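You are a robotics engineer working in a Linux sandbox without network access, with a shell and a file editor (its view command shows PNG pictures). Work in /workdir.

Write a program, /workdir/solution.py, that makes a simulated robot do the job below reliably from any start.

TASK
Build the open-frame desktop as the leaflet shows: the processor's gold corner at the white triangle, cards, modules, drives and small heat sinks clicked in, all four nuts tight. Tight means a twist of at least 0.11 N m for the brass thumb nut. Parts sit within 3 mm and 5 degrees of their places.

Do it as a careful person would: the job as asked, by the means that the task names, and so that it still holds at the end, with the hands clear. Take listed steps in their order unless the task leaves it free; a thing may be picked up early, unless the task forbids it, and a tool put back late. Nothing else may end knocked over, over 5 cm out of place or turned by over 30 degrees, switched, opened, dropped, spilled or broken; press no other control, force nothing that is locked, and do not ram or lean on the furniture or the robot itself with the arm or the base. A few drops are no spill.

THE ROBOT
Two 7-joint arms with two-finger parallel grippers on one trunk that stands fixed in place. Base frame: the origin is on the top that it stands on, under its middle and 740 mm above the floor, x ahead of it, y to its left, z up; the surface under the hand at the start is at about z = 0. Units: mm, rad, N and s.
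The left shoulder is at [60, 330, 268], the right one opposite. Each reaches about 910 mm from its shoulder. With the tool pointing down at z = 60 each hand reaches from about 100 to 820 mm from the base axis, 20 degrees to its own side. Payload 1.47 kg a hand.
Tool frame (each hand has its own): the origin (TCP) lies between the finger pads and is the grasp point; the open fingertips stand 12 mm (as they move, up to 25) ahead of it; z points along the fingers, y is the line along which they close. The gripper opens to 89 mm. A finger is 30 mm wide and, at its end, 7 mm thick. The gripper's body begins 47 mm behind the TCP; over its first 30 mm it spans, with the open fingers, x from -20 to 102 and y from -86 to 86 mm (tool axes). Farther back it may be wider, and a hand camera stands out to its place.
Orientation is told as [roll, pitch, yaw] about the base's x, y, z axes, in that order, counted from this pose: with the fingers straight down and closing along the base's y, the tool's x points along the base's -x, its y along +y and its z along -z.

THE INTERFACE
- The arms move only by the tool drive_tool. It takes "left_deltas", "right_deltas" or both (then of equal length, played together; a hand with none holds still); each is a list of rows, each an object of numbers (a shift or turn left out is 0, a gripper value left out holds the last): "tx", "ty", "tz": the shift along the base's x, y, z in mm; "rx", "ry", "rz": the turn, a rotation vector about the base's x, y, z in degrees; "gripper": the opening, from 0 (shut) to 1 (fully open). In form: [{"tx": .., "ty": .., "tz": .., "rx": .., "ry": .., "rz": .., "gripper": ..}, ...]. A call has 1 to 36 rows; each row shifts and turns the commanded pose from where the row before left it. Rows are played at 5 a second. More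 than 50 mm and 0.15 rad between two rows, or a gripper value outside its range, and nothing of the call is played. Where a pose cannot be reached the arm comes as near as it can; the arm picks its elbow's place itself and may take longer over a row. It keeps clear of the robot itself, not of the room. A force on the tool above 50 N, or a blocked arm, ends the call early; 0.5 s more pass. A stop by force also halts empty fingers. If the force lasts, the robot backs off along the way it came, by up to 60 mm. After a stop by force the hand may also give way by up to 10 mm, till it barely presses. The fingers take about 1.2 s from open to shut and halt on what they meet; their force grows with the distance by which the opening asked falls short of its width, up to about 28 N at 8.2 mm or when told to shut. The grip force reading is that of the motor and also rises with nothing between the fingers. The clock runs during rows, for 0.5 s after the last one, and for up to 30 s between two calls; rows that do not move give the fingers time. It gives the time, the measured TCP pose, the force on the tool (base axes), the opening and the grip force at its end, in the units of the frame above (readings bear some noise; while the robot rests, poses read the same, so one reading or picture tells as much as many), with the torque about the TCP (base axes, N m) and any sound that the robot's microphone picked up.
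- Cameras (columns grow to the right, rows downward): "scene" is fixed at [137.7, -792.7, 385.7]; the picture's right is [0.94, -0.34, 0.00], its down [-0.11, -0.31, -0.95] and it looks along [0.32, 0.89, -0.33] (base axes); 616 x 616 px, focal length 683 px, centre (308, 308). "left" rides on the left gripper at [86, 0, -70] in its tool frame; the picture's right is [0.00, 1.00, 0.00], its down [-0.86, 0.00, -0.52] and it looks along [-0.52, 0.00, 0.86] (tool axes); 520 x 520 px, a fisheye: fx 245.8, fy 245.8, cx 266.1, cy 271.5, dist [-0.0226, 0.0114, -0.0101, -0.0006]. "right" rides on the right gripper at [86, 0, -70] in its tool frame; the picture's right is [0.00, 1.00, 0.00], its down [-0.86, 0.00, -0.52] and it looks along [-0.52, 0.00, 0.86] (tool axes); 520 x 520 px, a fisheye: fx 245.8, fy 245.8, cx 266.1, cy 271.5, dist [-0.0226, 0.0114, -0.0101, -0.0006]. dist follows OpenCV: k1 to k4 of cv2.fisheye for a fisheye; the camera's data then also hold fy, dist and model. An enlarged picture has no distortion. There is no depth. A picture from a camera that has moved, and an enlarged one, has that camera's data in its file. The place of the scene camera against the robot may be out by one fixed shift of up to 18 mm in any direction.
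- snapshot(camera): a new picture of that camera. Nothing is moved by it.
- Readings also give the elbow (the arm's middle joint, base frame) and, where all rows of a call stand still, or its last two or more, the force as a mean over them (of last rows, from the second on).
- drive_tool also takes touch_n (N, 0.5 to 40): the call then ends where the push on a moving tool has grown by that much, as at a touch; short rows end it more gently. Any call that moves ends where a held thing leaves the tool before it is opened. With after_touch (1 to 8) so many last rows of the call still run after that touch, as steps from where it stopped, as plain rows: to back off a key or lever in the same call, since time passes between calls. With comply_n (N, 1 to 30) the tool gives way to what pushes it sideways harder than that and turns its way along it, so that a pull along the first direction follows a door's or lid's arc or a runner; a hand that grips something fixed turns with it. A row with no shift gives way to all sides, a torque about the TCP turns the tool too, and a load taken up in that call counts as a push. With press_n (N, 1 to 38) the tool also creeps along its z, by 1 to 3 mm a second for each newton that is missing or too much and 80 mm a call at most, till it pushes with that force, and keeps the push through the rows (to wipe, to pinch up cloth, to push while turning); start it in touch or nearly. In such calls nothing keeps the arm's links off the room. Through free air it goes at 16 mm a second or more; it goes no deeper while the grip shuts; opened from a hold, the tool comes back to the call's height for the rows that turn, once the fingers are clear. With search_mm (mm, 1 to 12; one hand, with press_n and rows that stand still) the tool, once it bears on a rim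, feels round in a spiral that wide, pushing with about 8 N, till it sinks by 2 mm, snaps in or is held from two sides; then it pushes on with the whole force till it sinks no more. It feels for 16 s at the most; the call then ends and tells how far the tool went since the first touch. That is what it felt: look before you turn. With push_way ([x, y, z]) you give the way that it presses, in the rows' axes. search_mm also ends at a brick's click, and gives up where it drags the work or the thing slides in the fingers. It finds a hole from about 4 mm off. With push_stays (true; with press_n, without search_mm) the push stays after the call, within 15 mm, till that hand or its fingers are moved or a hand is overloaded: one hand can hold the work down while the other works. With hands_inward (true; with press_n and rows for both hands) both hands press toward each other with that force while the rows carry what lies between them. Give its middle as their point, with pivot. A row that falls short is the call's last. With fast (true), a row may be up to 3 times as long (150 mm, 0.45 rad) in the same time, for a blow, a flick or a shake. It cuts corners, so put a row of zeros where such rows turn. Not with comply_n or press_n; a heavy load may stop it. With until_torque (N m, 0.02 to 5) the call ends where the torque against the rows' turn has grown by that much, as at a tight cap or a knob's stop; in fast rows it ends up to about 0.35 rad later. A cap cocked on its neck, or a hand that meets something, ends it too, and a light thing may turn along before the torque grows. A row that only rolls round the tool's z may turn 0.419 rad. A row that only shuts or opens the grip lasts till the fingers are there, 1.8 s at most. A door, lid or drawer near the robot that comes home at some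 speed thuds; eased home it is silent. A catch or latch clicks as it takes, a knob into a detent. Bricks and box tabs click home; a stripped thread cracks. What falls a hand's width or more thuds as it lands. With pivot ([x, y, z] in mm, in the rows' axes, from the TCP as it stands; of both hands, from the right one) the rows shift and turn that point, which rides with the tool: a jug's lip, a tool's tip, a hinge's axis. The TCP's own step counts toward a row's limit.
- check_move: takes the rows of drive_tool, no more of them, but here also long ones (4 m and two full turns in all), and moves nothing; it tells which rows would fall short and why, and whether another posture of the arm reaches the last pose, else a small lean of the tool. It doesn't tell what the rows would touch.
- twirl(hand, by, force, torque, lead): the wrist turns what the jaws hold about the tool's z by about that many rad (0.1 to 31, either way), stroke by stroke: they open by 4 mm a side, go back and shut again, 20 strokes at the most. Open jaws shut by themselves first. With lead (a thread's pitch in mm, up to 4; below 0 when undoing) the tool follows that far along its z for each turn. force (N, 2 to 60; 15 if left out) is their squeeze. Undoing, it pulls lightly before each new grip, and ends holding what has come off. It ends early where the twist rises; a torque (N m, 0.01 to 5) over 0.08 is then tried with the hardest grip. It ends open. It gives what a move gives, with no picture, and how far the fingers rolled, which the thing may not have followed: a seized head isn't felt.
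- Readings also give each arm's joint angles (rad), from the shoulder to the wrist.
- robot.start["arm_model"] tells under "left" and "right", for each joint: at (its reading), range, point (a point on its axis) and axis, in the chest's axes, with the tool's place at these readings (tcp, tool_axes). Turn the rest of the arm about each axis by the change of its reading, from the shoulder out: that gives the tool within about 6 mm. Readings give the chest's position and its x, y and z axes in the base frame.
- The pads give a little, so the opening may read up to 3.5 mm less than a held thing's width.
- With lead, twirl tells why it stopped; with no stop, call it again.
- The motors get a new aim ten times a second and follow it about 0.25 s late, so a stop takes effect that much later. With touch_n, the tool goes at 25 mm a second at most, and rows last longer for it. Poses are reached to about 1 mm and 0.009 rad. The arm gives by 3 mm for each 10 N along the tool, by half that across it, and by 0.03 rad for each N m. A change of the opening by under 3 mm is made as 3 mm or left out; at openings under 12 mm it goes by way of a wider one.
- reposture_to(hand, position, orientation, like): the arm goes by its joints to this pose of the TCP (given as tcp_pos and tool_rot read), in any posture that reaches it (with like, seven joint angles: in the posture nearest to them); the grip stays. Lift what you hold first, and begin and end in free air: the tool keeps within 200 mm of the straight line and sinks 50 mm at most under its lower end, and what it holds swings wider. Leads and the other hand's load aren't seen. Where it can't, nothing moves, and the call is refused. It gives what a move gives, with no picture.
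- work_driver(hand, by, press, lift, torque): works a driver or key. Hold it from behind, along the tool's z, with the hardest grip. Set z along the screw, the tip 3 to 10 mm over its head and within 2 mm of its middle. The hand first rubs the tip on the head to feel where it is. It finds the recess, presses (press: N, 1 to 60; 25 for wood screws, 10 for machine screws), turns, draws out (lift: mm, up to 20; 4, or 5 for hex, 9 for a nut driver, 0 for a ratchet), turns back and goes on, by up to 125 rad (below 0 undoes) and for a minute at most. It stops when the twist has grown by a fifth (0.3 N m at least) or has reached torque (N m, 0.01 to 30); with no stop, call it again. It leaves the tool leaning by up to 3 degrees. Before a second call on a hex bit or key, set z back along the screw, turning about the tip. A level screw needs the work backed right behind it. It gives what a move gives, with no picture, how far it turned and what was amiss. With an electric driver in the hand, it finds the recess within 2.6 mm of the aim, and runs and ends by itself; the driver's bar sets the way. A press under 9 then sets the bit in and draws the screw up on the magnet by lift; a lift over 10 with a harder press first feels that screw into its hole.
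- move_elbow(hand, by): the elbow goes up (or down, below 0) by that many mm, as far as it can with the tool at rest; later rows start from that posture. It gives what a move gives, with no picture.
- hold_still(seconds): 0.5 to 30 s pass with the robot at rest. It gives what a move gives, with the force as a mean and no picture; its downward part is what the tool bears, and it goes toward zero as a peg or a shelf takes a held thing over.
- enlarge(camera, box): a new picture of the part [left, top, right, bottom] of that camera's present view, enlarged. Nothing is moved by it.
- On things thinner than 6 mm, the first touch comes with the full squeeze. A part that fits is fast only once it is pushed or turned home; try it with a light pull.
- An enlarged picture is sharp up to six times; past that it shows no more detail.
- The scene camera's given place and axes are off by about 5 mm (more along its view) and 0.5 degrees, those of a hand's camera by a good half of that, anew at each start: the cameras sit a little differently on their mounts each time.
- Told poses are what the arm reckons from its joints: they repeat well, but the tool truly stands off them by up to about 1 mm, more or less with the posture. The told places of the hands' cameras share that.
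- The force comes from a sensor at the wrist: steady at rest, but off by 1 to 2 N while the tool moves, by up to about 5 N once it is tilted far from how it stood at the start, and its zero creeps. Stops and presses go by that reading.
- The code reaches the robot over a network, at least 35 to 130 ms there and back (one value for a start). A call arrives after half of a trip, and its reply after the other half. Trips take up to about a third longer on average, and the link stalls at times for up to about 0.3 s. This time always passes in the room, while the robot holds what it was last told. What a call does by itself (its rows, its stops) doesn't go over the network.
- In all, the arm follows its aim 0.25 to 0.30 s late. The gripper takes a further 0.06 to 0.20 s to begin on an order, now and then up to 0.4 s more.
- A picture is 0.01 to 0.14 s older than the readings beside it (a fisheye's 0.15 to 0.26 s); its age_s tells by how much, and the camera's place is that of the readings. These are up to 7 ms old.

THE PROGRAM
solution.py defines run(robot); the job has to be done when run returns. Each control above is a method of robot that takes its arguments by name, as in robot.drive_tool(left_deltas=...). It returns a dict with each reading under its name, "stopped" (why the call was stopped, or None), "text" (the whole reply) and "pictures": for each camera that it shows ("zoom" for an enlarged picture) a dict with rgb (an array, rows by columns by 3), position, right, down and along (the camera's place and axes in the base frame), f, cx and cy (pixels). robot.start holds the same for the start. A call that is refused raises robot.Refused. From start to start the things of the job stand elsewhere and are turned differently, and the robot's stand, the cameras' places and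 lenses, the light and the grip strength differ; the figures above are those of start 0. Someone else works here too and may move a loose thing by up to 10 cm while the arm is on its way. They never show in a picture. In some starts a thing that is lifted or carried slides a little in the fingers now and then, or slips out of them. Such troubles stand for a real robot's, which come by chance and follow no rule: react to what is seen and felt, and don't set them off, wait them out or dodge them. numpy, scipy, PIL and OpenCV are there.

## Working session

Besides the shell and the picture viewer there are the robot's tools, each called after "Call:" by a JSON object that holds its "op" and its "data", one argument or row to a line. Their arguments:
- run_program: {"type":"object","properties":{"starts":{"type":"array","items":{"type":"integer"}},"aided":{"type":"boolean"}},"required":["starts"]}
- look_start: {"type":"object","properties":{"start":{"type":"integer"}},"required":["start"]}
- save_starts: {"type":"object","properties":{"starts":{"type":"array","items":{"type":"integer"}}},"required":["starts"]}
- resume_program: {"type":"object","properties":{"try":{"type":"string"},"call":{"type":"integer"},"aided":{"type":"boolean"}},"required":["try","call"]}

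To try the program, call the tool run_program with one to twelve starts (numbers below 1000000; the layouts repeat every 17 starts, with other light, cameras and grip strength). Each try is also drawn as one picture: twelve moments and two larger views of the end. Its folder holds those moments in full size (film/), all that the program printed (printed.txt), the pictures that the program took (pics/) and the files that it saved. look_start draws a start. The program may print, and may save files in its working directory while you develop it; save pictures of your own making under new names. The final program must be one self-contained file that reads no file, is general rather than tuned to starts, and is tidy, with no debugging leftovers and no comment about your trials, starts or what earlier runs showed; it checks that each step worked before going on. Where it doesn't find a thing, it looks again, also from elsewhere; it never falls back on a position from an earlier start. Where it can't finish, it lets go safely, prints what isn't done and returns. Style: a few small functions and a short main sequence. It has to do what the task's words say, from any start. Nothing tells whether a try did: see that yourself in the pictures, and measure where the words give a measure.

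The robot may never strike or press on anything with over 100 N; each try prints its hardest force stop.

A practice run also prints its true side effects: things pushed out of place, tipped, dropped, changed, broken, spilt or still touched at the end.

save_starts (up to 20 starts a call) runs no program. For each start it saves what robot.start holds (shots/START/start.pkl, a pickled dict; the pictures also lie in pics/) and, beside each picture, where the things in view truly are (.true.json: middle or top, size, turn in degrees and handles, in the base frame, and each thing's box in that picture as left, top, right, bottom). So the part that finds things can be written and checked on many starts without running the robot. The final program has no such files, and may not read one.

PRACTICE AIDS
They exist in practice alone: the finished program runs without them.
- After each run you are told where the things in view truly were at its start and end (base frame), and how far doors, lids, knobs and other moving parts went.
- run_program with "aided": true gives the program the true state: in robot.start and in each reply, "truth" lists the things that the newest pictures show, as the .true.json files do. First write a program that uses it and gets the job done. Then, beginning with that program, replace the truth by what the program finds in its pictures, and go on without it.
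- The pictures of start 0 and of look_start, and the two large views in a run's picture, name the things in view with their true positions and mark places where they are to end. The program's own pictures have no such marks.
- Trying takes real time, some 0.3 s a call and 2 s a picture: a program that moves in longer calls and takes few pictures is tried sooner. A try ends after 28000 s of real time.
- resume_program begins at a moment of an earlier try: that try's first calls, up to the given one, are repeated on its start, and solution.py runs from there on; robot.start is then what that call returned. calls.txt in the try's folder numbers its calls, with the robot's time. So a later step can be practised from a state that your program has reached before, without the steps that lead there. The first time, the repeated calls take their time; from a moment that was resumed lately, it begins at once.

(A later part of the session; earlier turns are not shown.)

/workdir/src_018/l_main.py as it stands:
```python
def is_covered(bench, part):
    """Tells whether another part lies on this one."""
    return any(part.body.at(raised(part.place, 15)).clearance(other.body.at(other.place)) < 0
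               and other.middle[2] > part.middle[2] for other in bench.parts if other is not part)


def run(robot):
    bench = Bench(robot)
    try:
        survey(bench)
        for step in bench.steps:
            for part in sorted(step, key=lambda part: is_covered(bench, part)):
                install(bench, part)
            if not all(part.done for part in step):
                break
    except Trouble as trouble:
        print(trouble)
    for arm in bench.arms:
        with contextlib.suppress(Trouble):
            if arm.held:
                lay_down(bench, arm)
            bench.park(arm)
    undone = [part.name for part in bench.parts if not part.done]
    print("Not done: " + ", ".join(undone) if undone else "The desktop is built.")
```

```bash
cd /workdir; cat src/k_work.py src/l_main.py
```

```text
# ---------------------------------------------------------------- handling parts

def measure(thing, view, spread, wide, others, axes=np.eye(4), stretch=0.0, rivals=()):
    """A thing's pose and quality of fit in one view."""
    def fitted(guess, leeway):
        return fit(thing.shape, guess, [view], np.array(leeway), others, axes, stretch=stretch)

    return refit(fitted, thing.place, spread, wide, rivals)


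def is_near(part, place, shift, turn):
    """Tells whether the part is within a shift and a turn of a place."""
    step = step_between(place @ pose(part.shape.middle), part.place @ pose(part.shape.middle))
    return np.linalg.norm(step[:3]) < shift and np.linalg.norm(step[3:]) < turn


def take(bench, arm, part, grip, joints):
    """Closes the hand on a part that lies ready or that the other hand shows."""
    width, expected = grip.widths[0], part.place
    arm.open_to(width + 2 * SLACK)
    arm.travel(joints, bench.scene(arm))
    others = bench.sights(part) + [(hand_shape(round(arm.other.gap)), arm.other.place)]
    height, tilt = (1.5, 0.015) if arm.other.held or part.strayed else (0.4, 0.005)
    place, quality = measure(part, arm.look_at(part.outline(8)), [1.5, 1.5, height, tilt, tilt, 0.03],
                             [4, 4, 2 * height, 0.04, 0.04, 0.08], others, stretch=part.stretch)
    part.put(place, part.base)
    if quality < 0.1 or not is_near(part, expected, 7, 0.3):
        raise Trouble(f"the {part.name} is no longer where it was")
    tool = place @ grip.tools[0]
    if not (arm.slide(backed(tool, 45), speed=80) and arm.slide(tool, speed=20, touch_n=5)):
        arm.slide(backed(arm.place, 0.5))
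    short = placed(inv(arm.place), tool[:3, 3])[2]
    if part.body.at(place).clearance(between_fingers(width).at(backed(tool, short + 1.5))) < 0:
        arm.open_to(0)
        if max(0.25, width - 4) < arm.gap < width + 4.5:
            arm.held, arm.held_gap = part, arm.gap
            part.put(backed(arm.place, -short) @ inv(grip.tools[0]), arm)
            return
    withdraw(arm, max(width, arm.gap - SLACK))
    part.grips.costs += np.abs(part.grips.tools - grip.tools[0])[:, :3, :3].max((1, 2)) < 0.3
    raise Trouble(f"the fingers missed the {part.name}")


def withdraw(arm, width):
    """Opens the hand and takes it back."""
    arm.held = None
    arm.open_to(width + 2 * SLACK)
    arm.slide(backed(arm.place, APPROACH), speed=100)


def check_hold(bench, arm):
    """Measures how the part sits in the hand, where it may have slid or turned. Tells whether that is about as it was."""
    part, expected, closing = arm.held, arm.held.place, arm.place[:3, 1]
    pads, down = pose(placed(arm.place, (fingertip(arm.gap) - 8) * Z)), closing[2] * closing - Z
    slid = np.array([pads @ pose(way * down, turn * closing) @ inv(pads) @ expected
                     for way, turn in itertools.product((0, 6, 12, 18, 24), (-0.2, 0, 0.2))])
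    rivals = [*slid[part.body.at(slid).clearance(between_fingers(arm.gap).at(arm.place)) < 0], *(expected @ turn for turn in part.lookalikes)]
    view = arm.look_at(part.outline(8))
    place, quality = measure(part, view, [0.7, 0.3, 1.2, 0.008, 0.015, 0.008], [4, 0.4, 4, 0.012, 0.12, 0.012],
                             bench.sights(part), arm.place, part.stretch, rivals)
    if quality > 0.1:
        part.put(part.marked(place, view), arm)
    return is_near(part, expected, 6, 0.15)


def check_frame(bench, arm, seat):
    """Measures where the frame stands, by the camera that is to guide the part."""
    frame = bench.frame
    points = frame.shape.edges[0]
    view = arm.look_at(placed(frame.place, points[np.linalg.norm(points - seat[:3, 3], axis=1) < 75]), 115)
    frame.put(measure(frame, view, [1.2, 1.2, 0.6, 0.003, 0.003, 0.005], [4, 4, 0.6, 0.003, 0.003, 0.02], bench.sights(frame))[0])


def pick(bench, part):
    """Finds the part and lifts it."""
    locate(bench, part)
    arm, (grip, *_) = choose(bench, part, [(arm, at_pick(bench, arm, part, part.grips)[0]) for arm in bench.arms])
    usable_grip, joints = at_pick(bench, arm, part, grip)
    if np.isinf(usable_grip.costs[0]):
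        raise Trouble(f"the {part.name} is out of reach")
    bench.park(arm.other)
    take(bench, arm, part, grip, joints[0])
    start, idle = arm.place, arm.force
    pull = 4.5 if min(part.body.at(part.place).clearance(rack.body.at(rack.place)) for rack in bench.racks) < 2 else 15
    if not arm.slide(raised(start, 22), speed=25, touch_n=pull) or idle[2] - arm.force[2] > pull - 1.5:
        arm.slide(start, speed=25, touch_n=10)
        part.put(part.place)
        withdraw(arm, arm.gap)
        raise Trouble(f"the {part.name} sticks")
    arm.slide(raised(start, LIFT), speed=80)


def held_grip(arm):
    return Grips(inv(arm.held.local)[None], np.array([arm.gap + 1]), np.zeros(1))


def hand_over(bench, giver, grip):
    part = giver.held
    give_joints, take_joints = meeting(bench, giver, part, grip)
    bench.go(giver, give_joints)
    if check_hold(bench, giver):
        take(bench, giver.other, part, grip, take_joints)
        withdraw(giver, giver.gap)


def regrip(bench, part):
    """Passes the part from hand to hand till it is held so that it can go in."""
    for _ in range(5):
        arm = part.base
        check_hold(bench, arm)
        _, (_, *onward) = choose(bench, part, [(arm, held_grip(arm))])
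        if not onward:
            return
        hand_over(bench, arm, onward[0])
    raise Trouble(f"the {part.name} keeps changing hands")


def lay_down(bench, arm):
    """Puts what the hand holds on a free spot of the table."""
    hand, scene = arm.hand(), bench.scene(arm, parked=True)
    spots = pose(RNG.uniform((170, -350, 0), (480, 550, 0), (400, 3)))
    spots = spots[np.argsort(-Boxes.of([(-30, 30, -30, 30, 45, 50)]).at(spots).clearance(scene, 90).round())[:40]]
    reach = (hand.poses[:, 2, 3] + hand.extent()[:, 2]).max()
    tools = spots @ downward(reach * Z, RNG.uniform(-np.pi, np.pi, len(spots)))
    joints, found = arm.postures([raised(tools, 25), tools], hand, scene, 15)
    if not found.any():
        raise Trouble(f"there is no room to put the {arm.held.name} down")
    bench.go(arm, joints[found.argmax()])
    arm.lower(40)
    arm.lose()
    withdraw(arm, arm.gap + 20)


# ---------------------------------------------------------------- setting parts in

def height_above(bench, part, seat):
    return part.middle[2] - placed(bench.frame.place @ seat, part.shape.middle)[2]


def offer(bench, arm):
    """Brings the held part just above its seat, and gives that seat."""
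    part = arm.held
    _, (seat,), (joints,) = at_seat(bench, arm, part, held_grip(arm))
    bench.go(arm, joints)
    for height in (8, 3):
        if not check_hold(bench, arm):
            arm.slide(raised(arm.place, part.depth + HOVER - height_above(bench, part, seat)), speed=50)
            raise Trouble(f"the {part.name} has moved in the fingers")
        check_frame(bench, arm, seat)
        arm.slide(raised(bench.frame.place @ seat, part.depth + height) @ inv(part.local), speed=3 * height, touch_n=4)
    return seat


def feel_in(bench, arm, seat):
    """Lowers the held part into its seat. It feels for the mouth if it lands on the rim, and rocks if it jams there."""
    part, clicks, mouth = arm.held, arm.clicks, raised(bench.frame.place @ seat, arm.held.depth)
    foot = np.r_[placed(mouth, part.shape.middle)[:2], bench.frame.place[2, 3] + part.seats[0, 2, 3] + part.depth]
    for way in (None, 2.5, Z, arm.place[:3, 1], 4, Z):
        if np.ndim(way):
            arm.rock(foot, 1.6 * DEG * way)
        elif way:
            arm.drive([{"tz": 0}] * 5, press_n=10, push_way=[0, 0, -1], search_mm=way)
        arm.lower(height_above(bench, part, seat) + 8)
        if arm.clicks > clicks or height_above(bench, part, seat) < part.entered:
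            return
    arm.slide(raised(arm.place, part.depth + HOVER - height_above(bench, part, seat)), speed=30)
    raise Trouble(f"the {part.name} does not go in")


def screw_down(arm, height):
    """Turns a nut down from a height above its seat. Tells whether it got tight there."""
    start = arm.place
    for _ in range(6):
        reply = arm.call("twirl", hand=arm.side, by=16, lead=0.7, torque=0.16)
        sunk = start[2, 3] - arm.place[2, 3]
        if "torque" in (reply["stopped"] or ""):
            return height - sunk < 3
        arm.slide(raised(start, -sunk - 0.3))
    return False


def press_home(bench, part):
    """Presses on the part with shut fingertips. Tells whether it clicked."""
    top = placed(bench.frame.place @ part.seats[0], part.shape.high * Z)
    tools = downward(top + (fingertip(0) + 5) * Z, np.arctan2(*part.place[1::-1, 0]) + np.arange(0, 360, 15) * DEG)
    crossing = np.abs(tools[:, :3, 0] @ part.place[:3, 0])
    for arm in sorted(bench.arms, key=lambda arm: np.linalg.norm(arm.place[:3, 3] - top)):
        scene = bench.scene(arm, part, parked=True)
        joints, found = arm.postures([raised(tools, 25), tools], hand_boxes(0), scene, 5)
        found &= (hand_boxes(0).at(raised(tools, -8)).clearance(scene) > 2) & (crossing > 0.6)
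        if found.any():
            best, clicks = np.argmin(np.where(found, np.abs(joints - arm.joints).max(1) - 3 * crossing, np.inf)), arm.clicks
            arm.open_to(0)
            bench.go(arm, joints[best])
            if arm.slide(tools[best], speed=40) and arm.lower(22):
                arm.press(42)
            arm.slide(raised(arm.place, 35), speed=60)
            return arm.clicks > clicks
    raise Trouble(f"no hand gets at the {part.name}")


def is_seated(bench, arm, part):
    """Tells whether the part shows at its place."""
    view, seat = arm.look_at(part.outline(8)), part.place
    place, quality = measure(part, view, [0.8, 0.8, 0.5, 0.008, 0.008, 0.01], [3, 3, 2, 0.08, 0.08, 0.06], bench.sights(part), stretch=part.stretch)
    part.put(part.marked(place, view))
    seated = quality > 0.15 and is_near(part, seat, 3, 4 * DEG)
    part.put(seat, bench.frame)
    return seated


def set_in(bench, arm):
    """Sets the held part into its seat, makes it fast and lets go."""
    part, clicks = arm.held, arm.clicks
    seat, width = offer(bench, arm), arm.gap
    feel_in(bench, arm, seat)
    if arm.clicks == clicks:
        arm.press(26 if part.clicks else 7)
    height, arm.held = height_above(bench, part, seat), None
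    part.put(bench.frame.place @ seat, bench.frame)
    part.strayed = True
    tight = isinstance(part, Nut) and screw_down(arm, height)
    withdraw(arm, width)
    if part.clicks:
        part.done = arm.clicks > clicks or press_home(bench, part) or press_home(bench, part)
    else:
        part.done = tight if isinstance(part, Nut) else height < 2.5 and is_seated(bench, arm, part)
    if not part.done:
        raise Trouble(f"the {part.name} is not home")


def install(bench, part):
    """Gets a part into its place, taking it up again from wherever a failed attempt has left it."""
    failures = 0
    for _ in range(7):
        try:
            if not isinstance(part.base, Arm):
                pick(bench, part)
            regrip(bench, part)
            set_in(bench, part.base)
            return
        except Trouble as trouble:
            print(f"{part.name}: {trouble}")
            failures = failures + 1 if isinstance(part.base, Arm) else 0
        if failures > 1:
            with contextlib.suppress(Trouble):
                lay_down(bench, part.base)
def is_blocked(bench, part):
    """Tells whether another part lies on this one, or no grip gets at it."""
    covered = any(part.body.at(raised(part.place, 15)).clearance(other.body.at(other.place)) < 0
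                  and other.middle[2] > part.middle[2] for other in bench.parts if other is not part)
    return covered or all(np.isinf(at_pick(bench, arm, part, part.grips)[0].costs.min()) for arm in bench.arms)


def run(robot):
    bench = Bench(robot)
    try:
        survey(bench)
        for step in bench.steps:
            for part in sorted(step, key=lambda part: is_blocked(bench, part)):
                install(bench, part)
            if not all(part.done for part in step):
                break
    except Trouble as trouble:
        print(trouble)
    for arm in bench.arms:
        with contextlib.suppress(Trouble):
            if arm.held:
                lay_down(bench, arm)
            bench.park(arm)
    undone = [part.name for part in bench.parts if not part.done]
    print("Not done: " + ", ".join(undone) if undone else "The desktop is built.")
```

```bash
cd /workdir; cat build.py devlog.py exp.py exp_drop.py ed.py
```

```text
import glob,sys,re
def text(f):
    s=open(f).read()
    s=re.sub(r'^#[<>].*\n','',s,flags=re.M)
    return re.sub(r'\bP\((-?[\d.]+)\)',lambda m:'%g'%(round(float(m.group(1)),1)+0),s).strip('\n')
core='\n\n\n'.join(text(f) for f in sorted(glob.glob('/workdir/src/[a-z]_*.py')))+'\n'
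open('/workdir/core.py','w').write(core)
if len(sys.argv)>1:
    open('/workdir/solution.py','w').write(core+''.join('\n\n'+open(f).read() for f in sys.argv[1:] if f!='final'))
"""logging wrappers used only while developing"""
import pickle,time,sys,os,functools,numpy as np,cv2
sys.path.insert(0,'/workdir')
LOG=open('dev.txt','w'); N=[0]; T0=time.time(); TRUTH={}; ROBOT=[None]; FITS=[]; JOINTS=False
def log(*a): print(*a,file=LOG,flush=True)
def r(x,n=1): return (np.round(np.asarray(x,float),n)+0).tolist()
CAP=[1e9]; DROP=[]; BENCH=[None]; PLAN={}; GL=[None]; DICE=np.random.default_rng()
class GiveUp(BaseException): pass
def callers():
    f=sys._getframe(); out=[]
    while f: out.append(f.f_code.co_name); f=f.f_back
    return out
def inject(spy,name,k):
    arms=[a for a in BENCH[0].arms if a.held]
    if len(arms)!=1: return
    a=arms[0]; who=callers(); phase=DROP[0]; side=a.side
    if k.get('hand',side)!=side or a.other.side+'_deltas' in k or name=='enlarge': return
    if not (phase=='low' and 'pick' in who and 'touch_n' not in k and name=='drive_tool' or phase=='lift' and 'check_hold' in who or phase=='carry' and name=='reposture_to' or phase=='hover' and 'offer' in who and 'check_hold' in who): return
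    DROP.clear(); G=GL[0]
    if phase=='carry':
        j=a.joints+DICE.uniform(.15,.9)*(np.array(k['like'])-a.joints); t=a.tool(j)
        try: spy.reposture_to(hand=side,position=t[:3,3].tolist(),orientation=G['Rotation'].from_matrix((t@G['inv'](G['TOOL_DOWN']))[:3,:3]).as_euler('xyz').tolist(),like=j.tolist())
        except spy.Refused: pass
    log('INJECT',phase,spy.last[side+'_tcp_pos'])
    spy.drive_tool(**{side+'_deltas':[{'gripper':min(1,(a.gap+14)/89)}]*2}); spy.drive_tool(**{side+'_deltas':[{'gripper':0}]})
class Spy:
    def __init__(s,robot): pickle.dump(robot.start,open('start.pkl','wb')); s._r=robot; s.start=robot.start; s.Refused=robot.Refused; s.last=None
    def __getattr__(s,name):
        f=getattr(s._r,name)
        def g(**k):
            if N[0]>CAP[0]: CAP[0]=1e9; raise GiveUp()
            if DROP: inject(s,name,k)
            N[0]+=1
            try: rep=f(**k)
            except s.Refused as e: log(N[0],name,'REFUSED',e); raise
            for t in rep.get('truth') or []: TRUTH.setdefault(t['name'],[]).append((N[0],t))
            if name not in('enlarge','snapshot'):
                s.last=rep; opts={a:b for a,b in k.items() if not a.endswith('_deltas') and a not in('like','position','orientation')}
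                side=k.get('hand') or ('left' if 'left_deltas' in k else 'right' if 'right_deltas' in k else None)
                rows=k.get(str(side)+'_deltas'); d=''
                if rows: d='%dx'%len(rows)+str({a:round(b*(1 if a=='gripper' else len(rows)),2) for a,b in rows[0].items() if abs(b)>.004 or a=='gripper'})
                extra={a:b for a,b in rep.items() if b and 'joints allow' not in a and not a.startswith(('left','right','chest','stopped in','hardest')) and a not in('text','pictures','time','truth','stops so far','head pan, tilt')}
                if 'stopped' in extra: extra['stopped']=extra['stopped'].split(':',1)[-1][:55]
                if side: log(' ',N[0],'t%.0f'%rep['time'],name[:5],side[0],d.replace("'",''),str(opts).replace("'",''),'->',r(rep[side+'_tcp_pos']),'F',r(rep[side+'_contact_force']),'g',rep[side+'_finger_gap'],extra or '',*(['J',r(rep[side+'_joint angles'],2),'E',r(rep[side+'_elbow'],0)] if name=='twirl' or 'blocked' in str(rep['stopped']) or JOINTS else []))
                if name=='twirl' or 'search_mm' in k or (rep.get('heard') and rep['heard']!='snap'): log('     TEXT',' | '.join(l for l in rep['text'].split('\n') if not l.startswith(('left_','right_','chest','time')))[:600])
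            return rep
        return g
def truths(name): return TRUTH.get(name,TRUTH.get('brass '+name,[]))[-12:]
def near(name,p):
    c=[t['centre'] for n,t in TRUTH.get(name,TRUTH.get('brass '+name,[]))[-12:]]
    return r(min((p-np.array(x) for x in c),key=np.linalg.norm)) if c else ''
def install(G):
    fit0=G['fit']; depth=[0]
    def wrap(name,show=None):
        f=G[name]
        @functools.wraps(f)
        def g(*a,**k):
            t0=time.time(); depth[0]+=1
            try: out=f(*a,**k)
            except G['Trouble'] as e: log(name,'TROUBLE',e); raise
            finally: depth[0]-=1
            if show: log(name,show(a,k,out),'(%.1fs)'%(time.time()-t0))
            return out
        G[name]=g
    wrap('search',lambda a,k,o:'%s r%d q%.2f at %s up %s err %s'%(a[1].name,a[4],o[1],r(G['placed'](o[0],a[1].shape.middle)),r(o[0][2,:3],2),near(a[1].name,G['placed'](o[0],a[1].shape.middle))))
    s0=G['search_strayed']
    def search_strayed(bench,part,views,around,radius):
        save_state(bench,'s%d'%N[0]); out=s0(bench,part,views,around,radius)
        pickle.dump(dict(k=bench.parts.index(part),views=[pack(v) for v in views],around=around,radius=radius,out=out,truth=truths(part.name)),open('stray_%d.pkl'%N[0],'wb'))
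        log('  truth',[(n,t['centre'],t['tilt']) for n,t in truths(part.name)[-(4 if 'nut' in part.name else 2 if 'memory' in part.name else 1):]]); return out
    G['search_strayed']=search_strayed; GL[0]=G
    wrap('calibrate',lambda a,k,o:'%s q%.2f %s'%(a[1].side,o,r(G['step_between'](np.eye(4),a[1].mount)*[1,1,1,1e3,1e3,1e3])))
    wrap('choose',lambda a,k,o:'%s %s %s'%(a[1].name,o[0].side,[(r(g.widths[0]),r(g.tools[0,:3,3],0),r(g.tools[0,:3,2],2),r(g.costs[0])) for g in o[1]]))
    for n in('locate','meeting','take','offer','lay_down'): wrap(n)
    wrap('press_home',lambda a,k,o:'PRESSED %s'%o); wrap('screw_down',lambda a,k,o:'SCREWED %s from %.1f'%(o,a[1]))
    m0=G['measure']
    def measure(thing,view,spread,wide,others,axes=np.eye(4),stretch=0.,rivals=()):
        shape,guess=thing.shape,thing.place; out=m0(thing,view,spread,wide,others,axes,stretch,rivals); who=sys._getframe(1).f_code.co_name
        c=G['pose'](shape.middle); d=G['step_between'](guess@c,out[0]@c); R=axes[:3,:3]; v=view
        log('  fit',who,'#%d'%N[0],'q%.2f'%out[1],'d',r(d[:3]@R,2),r(d[3:]@R*57.3),'f%d'%v.lens['f'],'err',near(thing.name,(out[0]@c)[:3,3]))
        os.makedirs('ov',exist_ok=True)
        im=(255*(v.rgb/255)**.7).astype(np.uint8); p=G['placed'](out[0],shape.edges[0]); p=p[v.sees(p,[(shape,out[0])]+list(others))]
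        u=np.rint(v.pixels(p)).astype(int); im[u[:,1],u[:,0]]=im[u[:,1]+1,u[:,0]]=im[u[:,1],u[:,0]+1]=(255,0,255); cv2.imwrite('ov/%04d_%s.jpg'%(N[0],who),im[:,:,::-1])
        pickle.dump(dict(solids=shape.solids,guess=guess,out=out,spread=spread,axes=axes,others=[(s.solids,p) for s,p in others],views=[pack(v)]),open('ov/%04d_%s.pkl'%(N[0],who),'wb'))
        return out
    G['measure']=measure
def install_work(G):
    i0,h0,s0,f0=G['install'],G['height_above'],G['survey'],G['find_parts']
    def install(bench,part):
        k=bench.parts.index(part); log('=====',k,part.name); save_state(bench,k); BENCH[0]=bench; CAP[0]=N[0]+300; DROP[:]=[PLAN[k]] if k in PLAN else []
        try: i0(bench,part)
        except GiveUp: log('GAVE UP')
        CAP[0]=1e9; DROP.clear()
        log('RESULT',part.done); failed=not part.done; part.done=True
        if failed:
            print('FAILED',part.name); part.local=part.place; part.base=None
            for a in bench.arms:
                if a.held: a.held=None; a.open_to(89)
    def height_above(bench,part,seat):
        d=G['step_between'](bench.frame.place@seat,part.place); log('HEIGHT',sys._getframe(1).f_code.co_name[:4],r(d[:3]@bench.frame.place[:3,:3],1)); return h0(bench,part,seat)
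    def survey(bench): s0(bench); save_state(bench,'survey'); log('walls',bench.back,bench.left)
    def find_parts(bench,views): save_views(views,'views.pkl'); f0(bench,views)
    def say(*a):
        log('SAY',*a)
        if not PLAN: print(*a)
    G.update(install=install,height_above=height_above,survey=survey,find_parts=find_parts,print=say)
def save_state(b,tag):
    things=[b.frame,b.leaflet,*b.racks,*b.parts]; bases=things+list(b.arms)
    pickle.dump(dict(n=N[0],walls=(b.back,b.left),unknown=(b.unknown.poses,b.unknown.half,b.unknown.radius),arms=[(a.mount,a.tint,a.aim,a.first_view.lens) for a in b.arms],
      things=[(t.name,t.local,bases.index(t.base) if t.base else None,(getattr(t,'done',False),getattr(t,'strayed',False))) for t in things]),open('state_%s.pkl'%tag,'wb')); log('STATE',tag,'call',N[0],'real %.0f'%(time.time()-T0))
def load_state(G,b,path):
    s=pickle.load(open(path,'rb')); things=[b.frame,b.leaflet,*b.racks,*b.parts]; bases=things+list(b.arms); N[0]=s['n']
    b.set_walls(*s['walls']); b.unknown=G['Boxes'](*s['unknown'])
    for a,(m,g,aim,_) in zip(b.arms,s['arms']): a.mount[:]=m; a.aim=aim
    for t,(n,l,k,done) in zip(things,s['things']): t.local=l; t.base=None if k is None else bases[k]; t.done,t.strayed=done
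def resume(G,robot,run,tag):
    s=int(run.split('start')[1]); st=pickle.load(open(f'/workdir/shots/{s%17}/start.pkl','rb')) if not os.path.exists(f'/workdir/runs/{run}/start.pkl') else pickle.load(open(f'/workdir/runs/{run}/start.pkl','rb'))
    now=robot.start; robot.start=st; b=G['Bench'](robot); pickle.dump(st,open('start.pkl','wb'))
    rep=robot._r.hold_still(seconds=0.5) 
    for a in b.arms: a.read(rep)
    log('resumed',[r(a.joints,2) for a in b.arms])
    load_state(G,b,f'/workdir/runs/{run}/state_{tag}.pkl'); N[0]+=1
    return b
def pack(v): return dict(jpg=cv2.imencode('.png',v.rgb)[1],lens=v.lens,told=v.told,mount=v.mount.copy(),gains=v.gains,riders=[(s.solids,p) for s,p in v.riders])
def save_views(views,name): pickle.dump([pack(v) for v in views],open(name,'wb'))
import sys; sys.path.insert(0,'/workdir')
import devlog
_run=run
def run(robot):
    devlog.install(globals()); devlog.install_work(globals())
    _run(devlog.Spy(robot))
import sys; sys.path.insert(0,'/workdir')
import devlog
_run=run
def run(robot):
    devlog.install(globals()); devlog.install_work(globals())
    dice=devlog.DICE
    devlog.PLAN.update({int(k):str(dice.choice(['low','lift','carry','carry','hover'])) for k in dice.choice(19,7,replace=False)})
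    devlog.log('PLAN',devlog.PLAN)
    _run(devlog.Spy(robot))
def sub(f,a,b,n=1):
    f='/workdir/src/'+f if not f.endswith('.py') or f[1]=='_' else f
    s=open(f).read(); assert s.count(a)>=1,(f,a); open(f,'w').write(s.replace(a,b) if n==0 else s.replace(a,b,n))
def between(f,a,b,new):
    f='/workdir/src/'+f
    s=open(f).read(); i=s.index(a); j=len(s) if b is None else s.index(b,i+1); open(f,'w').write(s[:i]+new+s[j:])
```

```bash
cd /workdir; cat lg.py off.py t12.py t13.py ov.py t7.py; ls runs | tail -30; du -sh runs; df -h . | tail -1
```

```text
"""lg.py RUN [part indices] [-v] [-b]: compact view of dev.txt (-b: only parts with trouble)"""
import sys,re,glob
verbose='-v' in sys.argv; idx=[int(a) for a in sys.argv[2:] if a[0]!='-']
for f in sorted(glob.glob(f'/workdir/runs/{sys.argv[1]}{"" if "start" in sys.argv[1] else "*"}/dev.txt')):
  print('##',f.split('/')[-2])
  for t in open(f).read().split('=====')[1:]:
    L=t.splitlines(); out=[]; k=int(L[0].split()[0])
    if idx and k not in idx: continue
    if '-b' in sys.argv and 'SAY' not in t.replace('SAY The desk','') and 'RESULT True' in t and 'heard\': \'t' not in t: continue
    if verbose:
        print('\n'.join(l[:200].replace(', ',',').replace("the force on the tool changed by as much as was asked;",'touch') for l in L if (not ' repos ' in l or 'stopped' in l or 'heard' in l) and ' hold_ ' not in l)); continue
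    for l in L[1:]:
        w=l.split()
        if l.startswith('STATE'): out.append('@'+w[3]) if w[1][0]!='s' else None
        elif l.startswith('  fit'): out.append('%s%s:%.1f'%({'take':'T','check_hold':'h','check_frame':'f'}.get(w[1],'s'),w[3][2:],sum(x*x for x in eval(re.search(r'd (\[.*?\])',l).group(1)))**.5))
        elif l.startswith('search') and 'TROUBLE' not in l: out.append('S'+re.search(r'r(\d+) q(\S+)',l).group(1)+'q'+re.search(r' q\d(\S+)',l).group(1)+(lambda m:'e%.0f'%sum(x*x for x in eval(m.group(1)))**.5 if m else '')(re.search(r'err (\[.*?\])',l)))
        elif l.startswith('choose') and 'TROUBLE' not in l: m=re.search(r'(left|right) (\[.*\])',l); g=eval(m.group(2)); out.append(m.group(1)[0].upper()+str([x[0] for x in g]).replace(' ','')) if g[0][3] else None
        elif l.startswith('HEIGHT'): z='z%s'%eval(re.search(r'\[.*?\]',l).group(0))[2]; out.append(z) if z!=out[-1] else None
        elif l.startswith(('press_home','screw_down')) and 'TROUBLE' not in l: out.append(w[1][0]+w[2][0])
        elif l.startswith(('SAY','RESULT F')): out.append('{'+re.sub(r'the | of the fingers|'+L[0].split(None,1)[1],'',l.split(': ')[-1]).strip()[:40]+'}')
        elif 'heard' in l and 'TEXT' not in l: out.append('<'+re.search(r"'heard': '(.*?)'",l).group(1)+'>')
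        elif l.startswith('INJECT'): out.append('**'+w[1]+'**')
        elif l.startswith('GAVE'): out.append('GAVEUP')
        elif 'pivot' in l: out.append('%')
        elif 'search_mm' in l: out.append('~')
        elif 'passed its limit' in l or 'left the' in l or 'REFUSED' in l or 'blocked' in l: out.append('!R' if 'REFUSED' in l else '!'+l.strip()[:12]+l[-50:])
    print(L[0].strip()[:9],*out)
"""offline benches: live(run) from a try's pictures, old(s) from the stored layouts"""
from dev import *
import os,types,functools
from core import *
import core as C
def truth(s):
    T={}
    for f in glob.glob(f'/workdir/shots/{s%17}/pics/*.true.json'):
        for t in json.load(open(f))['things']: T[t['name'],tuple(t['centre'])]=t
    for t in data(s%17)['truth'].values(): T[t['name'],tuple(t['centre'])]=t
    return list(T.values())
def err(T,p,place): return min([np.linalg.norm(placed(place,p.shape.middle)-t['centre']) for t in T if t['name'].endswith(p.name)] or [-1])
def bench_of(st): return Bench(types.SimpleNamespace(start=st))
def live(run,first=8,last=27):
    b=bench_of(pickle.load(open(f'/workdir/runs/{run}/start.pkl','rb'))); s=pickle.load(open(f'/workdir/runs/{run}/state_survey.pkl','rb'))
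    b.set_walls(*s['walls'])
    for a,(m,g,_,_) in zip(b.arms,s['arms']): a.mount[:]=m
    for t,(n,l,k,d) in zip([b.frame,b.leaflet,*b.racks],s['things']): t.local=l
    calls=[l.split() for l in open(f'/workdir/runs/{run}/dev.txt') if ' repos ' in l]; V=[]
    for f in sorted(glob.glob(f'/workdir/runs/{run}/pics/*zoom*.png')):
        n=int(os.path.basename(f).split('_')[0])
        if n>s['n']: continue
        side=[c[3] for c in calls if int(c[0])<n][-1]; a=b.arms[side=='r']; V.append((n,View(load(f),a.mount,a.gains))); a.gains=V[-1][1].gains
    return b,[v for n,v in sorted(V,key=lambda x:x[0])][first:last]
def old(s):
    M=mounts(); D=data(s); b=bench_of(pickle.load(open(f'/workdir/shots/{s}/start.pkl','rb'))); L=pickle.load(open(f'/workdir/data/lay{s}.pkl','rb'))
    for t,p in zip([b.frame,b.leaflet,*b.racks],L): t.put(p)
    V=[View(r[1],M[s,r[0]].copy(),riders=[(hand_shape(89),r[3])]) for r in D['survey']]
    b.set_walls(table_edge(V,0,b.leaflet.place[0,3]+120),table_edge(V,1,b.left-40)+6)
    return b,V
_sh={}
def shp(sol):
    k=pickle.dumps([r.round(2).tolist() for c,r in sol[:3]]+[len(sol)])
    if k not in _sh: _sh[k]=Shape([(c.replace('metal','steel'),r) for c,r in sol])
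    return _sh[k]
def unpack(d):
    v=View.__new__(View); v.rgb=cv2.imdecode(d['jpg'],1); v.lens=d['lens']; v.told=d['told']; v.mount=d['mount']; v.gains=d['gains']; v.riders=[(shp(s),p) for s,p in d['riders']]; return v
def surveyed(s,racks=True):
    run=glob.glob(f'/workdir/runs/01[67]_start{s%17+17}')[0]
    b=bench_of(pickle.load(open(f'{run}/start.pkl','rb'))); st=pickle.load(open(f'{run}/state_survey.pkl','rb')); b.set_walls(*st['walls'])
    for a,(m,g,_,_) in zip(b.arms,st['arms']): a.mount[:]=m
    for t,(n,l,k,d) in zip([b.frame,b.leaflet,*(b.racks if racks else [])],st['things']): t.local=l
    return b,rebalance(b,[unpack(d) for d in pickle.load(open(f'{run}/views.pkl','rb'))])
def mosaic(V,x0=-50,x1=720,y0=-520,y1=740,s=1.,z=0):
    U,W=np.meshgrid(np.arange(y1,y0,-1/s),np.arange(x1,x0,-1/s)); P=np.stack([W,U,0*U+z],-1); best=np.full(U.shape,1e9); out=np.zeros(U.shape+(3,))
    for v in V:
        px=v.pixels(P); c=np.linalg.norm((P-v.camera[:3,3])[...,:2],axis=-1)+1e6*~v.shows(P)+3e5*(px[...,1]>v.lens['cy']+.42*v.lens['f']); m=(c<best)&(c<1e6); out[m]=v.colours(px)[m]; best[m]=c[m]
    return out.clip(0,255).astype(np.uint8)
def rebalance(b,V):
    for v in V:
        a=min(b.arms,key=lambda a:np.abs(a.mount-v.mount).max()); v.gains=a.tint*table_gains(v.rgb*a.tint,.08)[1]
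    return V
@functools.lru_cache()
def bench_at(run,tag='survey'):
    b=bench_of(pickle.load(open(f'/workdir/runs/{run}/start.pkl','rb'))); s=pickle.load(open(f'/workdir/runs/{run}/state_{tag}.pkl','rb'))
    things=[b.frame,b.leaflet,*b.racks,*b.parts]; bases=things+list(b.arms); b.set_walls(*s['walls']); b.unknown=Boxes(*s['unknown'])
    for a,(m,*_) in zip(b.arms,s['arms']): a.mount[:]=m
    for t,(n,l,k,done) in zip(things,s['things']): t.local=l; t.base=None if k is None else bases[k]
    return b
def stored(run,k,who=None):
    t=[x for x in open(f'/workdir/runs/{run}/dev.txt').read().split('=====')[1:] if x.split()[0]==str(k)][0]; out=[]
    for w,n in re.findall(r'fit (\w+) #(\d+)',t):
        if who and w not in who: continue
        d=pickle.load(open(f'/workdir/runs/{run}/ov/{int(n):04d}_{w}.pkl','rb')); d['views']=rebalance(bench_at(run),[unpack(v) for v in d['views']]); d['others']=[(shp(s),p) for s,p in d['others']]; d['who']=w; d['n']=int(n); out.append(d)
    return out
def crop(v,S,T,size=260,g=.8,ov=False):
    u=v.pixels(placed(T,S.corners)); c=(u.max(0)+u.min(0))/2; h=int(min(260,np.ptp(u,axis=0).max()*.58))
    im=cv2.getRectSubPix(overlay(v,[(S,T)],g=g) if ov else gam((v.rgb*v.gains).clip(0,255),g),(2*h,2*h),tuple(c.tolist())); return cv2.resize(im,(size,size),interpolation=cv2.INTER_AREA)
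from off import *
def stray(run,n):
    d=pickle.load(open(f'runs/{run}/stray_{n}.pkl','rb')); bench_at.cache_clear(); b=bench_at(run,'s%d'%n)
    st=pickle.load(open(f'runs/{run}/state_s{n}.pkl','rb'))
    for t,(nm,l,k,dn) in zip([b.frame,b.leaflet,*b.racks,*b.parts],st['things']): t.done,t.strayed=dn
    d['views']=rebalance(b,[unpack(v) for v in d['views']]); d['part']=b.parts[d['k']]; return b,d
def strays(run): return sorted(int(f.split('_')[-1][:-4]) for f in glob.glob(f'runs/{run}/stray_*.pkl'))
if __name__=='__main__':
    run='019_start45'; n=[n for n in strays(run) if n>830][1]; b,d=stray(run,n); ims=[]
    for p in b.parts[5:9]:
        S=b.frame.place@p.seats[0]; T,q=fit(p.shape,S,d['views'],np.array([1,1,3,.03,.03,.01]),b.sights(p)); print(step_between(S,T).round(2),q)
    for v in d['views']: ims.append(crop(v,b.parts[4].shape,b.parts[4].place,420))
    save('v/a.png',tile(ims,3))
from t12 import *
# first close-up after each drop that went wrong: the find, and the true place
ims=[]
for s,ks in [(37,(0,13)),(40,(13,)),(41,(0,7)),(43,(5,13)),(45,(13,9)),(50,(13,2,8))]:
    run=f'019_start{s}'; L=[(n,pickle.load(open(f'runs/{run}/stray_{n}.pkl','rb'))['k']) for n in strays(run)]
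    for k in ks:
        ns=[n for n,kk in L if kk==k]; i=2 if (s,k) in((37,0),(50,2)) else 0
        b,d=stray(run,ns[i]); p=d['part']; T=d['out'][0]; c=placed(T,p.shape.middle); v=showing(d['views'],c)[0]
        def cut(im,c,v):
            u=v.pixels(np.array(c,float)); h=int(max(45,p.shape.radius*1.3)*v.lens['f']/np.linalg.norm(v.camera[:3,3]-c)); return cv2.resize(cv2.getRectSubPix(im,(2*h,2*h),tuple(u.tolist())),(250,250),interpolation=cv2.INTER_CUBIC)
        a=cut(overlay(v,[(p.shape,T)],g=.8),c,v); cv2.putText(a,f'{s} {p.name[:8]} n{ns[i]} q%.2f'%d['out'][1],(3,14),0,.5,(255,255,0)); ims.append(a)
        if d['truth']:
            c=min((np.array(t['centre']) for n,t in d['truth'][-2:]),key=lambda x:np.linalg.norm(x-c)); v=showing(d['views'],c)[0]; a=cut(gam((v.rgb*v.gains).clip(0,255),.8),c,v); cv2.putText(a,'true %s t%s'%(c.astype(int),d['truth'][-1][1]['tilt']),(3,14),0,.5,(255,255,0))
        else: a=cv2.resize(gam(d['views'][0].rgb,.8),(250,250),interpolation=cv2.INTER_AREA)
        ims.append(a)
save('v/a.png',tile(ims,6))
"""ov.py COLS run:part:who[:k] ... or run:n,n ; SIZE env"""
import sys,glob,cv2,re,os
from util import *
ims=[]; S=int(os.environ.get('S',390))
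for a in sys.argv[2:]:
    run,*rest=a.split(':')
    if len(rest)==1: ns=rest[0].split(',')
    else:
        t=[x for x in open(f'runs/{run}/dev.txt').read().split('=====')[1:] if x.split()[0]==rest[0]][0]; al=re.findall(r'fit (\w+) #(\d+)',t)
        ns=[al[int(k)][1] for k in rest[1].split(',')]
    for n in ns:
        f=glob.glob(f'runs/{run}/ov/{int(n):04d}_*.jpg')[0]; im=cv2.resize(cv2.imread(f)[:,:,::-1],(S,S),interpolation=cv2.INTER_AREA); cv2.putText(im,run.split('_')[1][5:]+' '+f.split('/')[-1][:-4],(3,14),0,.5,(255,255,0)); ims.append(im)
save('v/a.png',tile(ims,int(sys.argv[1])))
from off import *
import time,sys
def g(p,place,grip): t=place@grip.tools[0]; return 'w%.0f l%.0f'%(grip.widths[0],np.arccos(-t[2,2].clip(-1,1))/DEG)
def found(s):
    B,_=surveyed(s)
    for p,l in zip(B.parts,pickle.load(open(f'data/found{s}.pkl','rb'))): p.local=l
    B.unknown = Boxes.of([(195, 400, -40, 200, 0, 60)]).at(B.racks[0].place)
    return B
if __name__=='__main__':
  cache={}
  for s in map(int,sys.argv[2:]):
    B=found(s); o=[]; t00=time.time()
    for p in [p for step in B.steps for p in sorted(step,key=lambda p:is_blocked(B,p))]:
        if p.name in cache: p.grips=cache[p.name]
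        if p.local is not None and (sys.argv[1]=='all' or any(k in p.name for k in sys.argv[1].split(','))):
            t0=time.time(); cache[p.name]=G=p.grips; d=''
            try:
                arm,ch=choose(B,p,[(a,at_pick(B,a,p,G)[0]) for a in B.arms]); grip=ch[0]; d=arm.side[0].upper()+g(p,p.place,grip)+' c%.1f'%grip.costs[0]
                while len(ch)>1:
                    arm.held=p; p.base=arm; p.local=inv(grip.tools[0]); meeting(B,arm,p,ch[1]); arm.held=None; arm=arm.other; arm.held=p; p.base=arm; p.local=inv(ch[1].tools[0])
                    ch[1].costs[:]=0; arm,ch=choose(B,p,[(arm,ch[1])]); grip=ch[0]; d+='>'+arm.side[0].upper()+'w%.0f'%grip.widths[0]
                    if len(d)>40: break
                c,seat,_=at_seat(B,arm,p,grip); d+=' %s c%.1f'%(g(p,seat[0],grip).split()[1],c[0])
            except Trouble as e: d+='FAIL '+str(e)[:12]
            for a in B.arms: a.held=None
            o.append('%s[%s]'%(p.name.split()[-1 if 'nut' in p.name or 'cooler' in p.name else 0][:3],d))
        p.put(B.frame.place@p.seats[0],B.frame)
    print(s,*o,'%.0fs'%(time.time()-t00),flush=True)
016_start19
016_start20
016_start21
016_start22
016_start23
016_start24
016_start25
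017_start26
017_start27
017_start28
017_start29
017_start30
017_start31
017_start32
017_start33
018_start34
018_start36
018_start39
018_start44
018_start46
018_start47
019_start35
019_start37
019_start38
019_start40
019_start41
019_start42
019_start43
019_start45
019_start50
4.6G	runs
/dev/vda        252G  7.0G   75G   9% /
```

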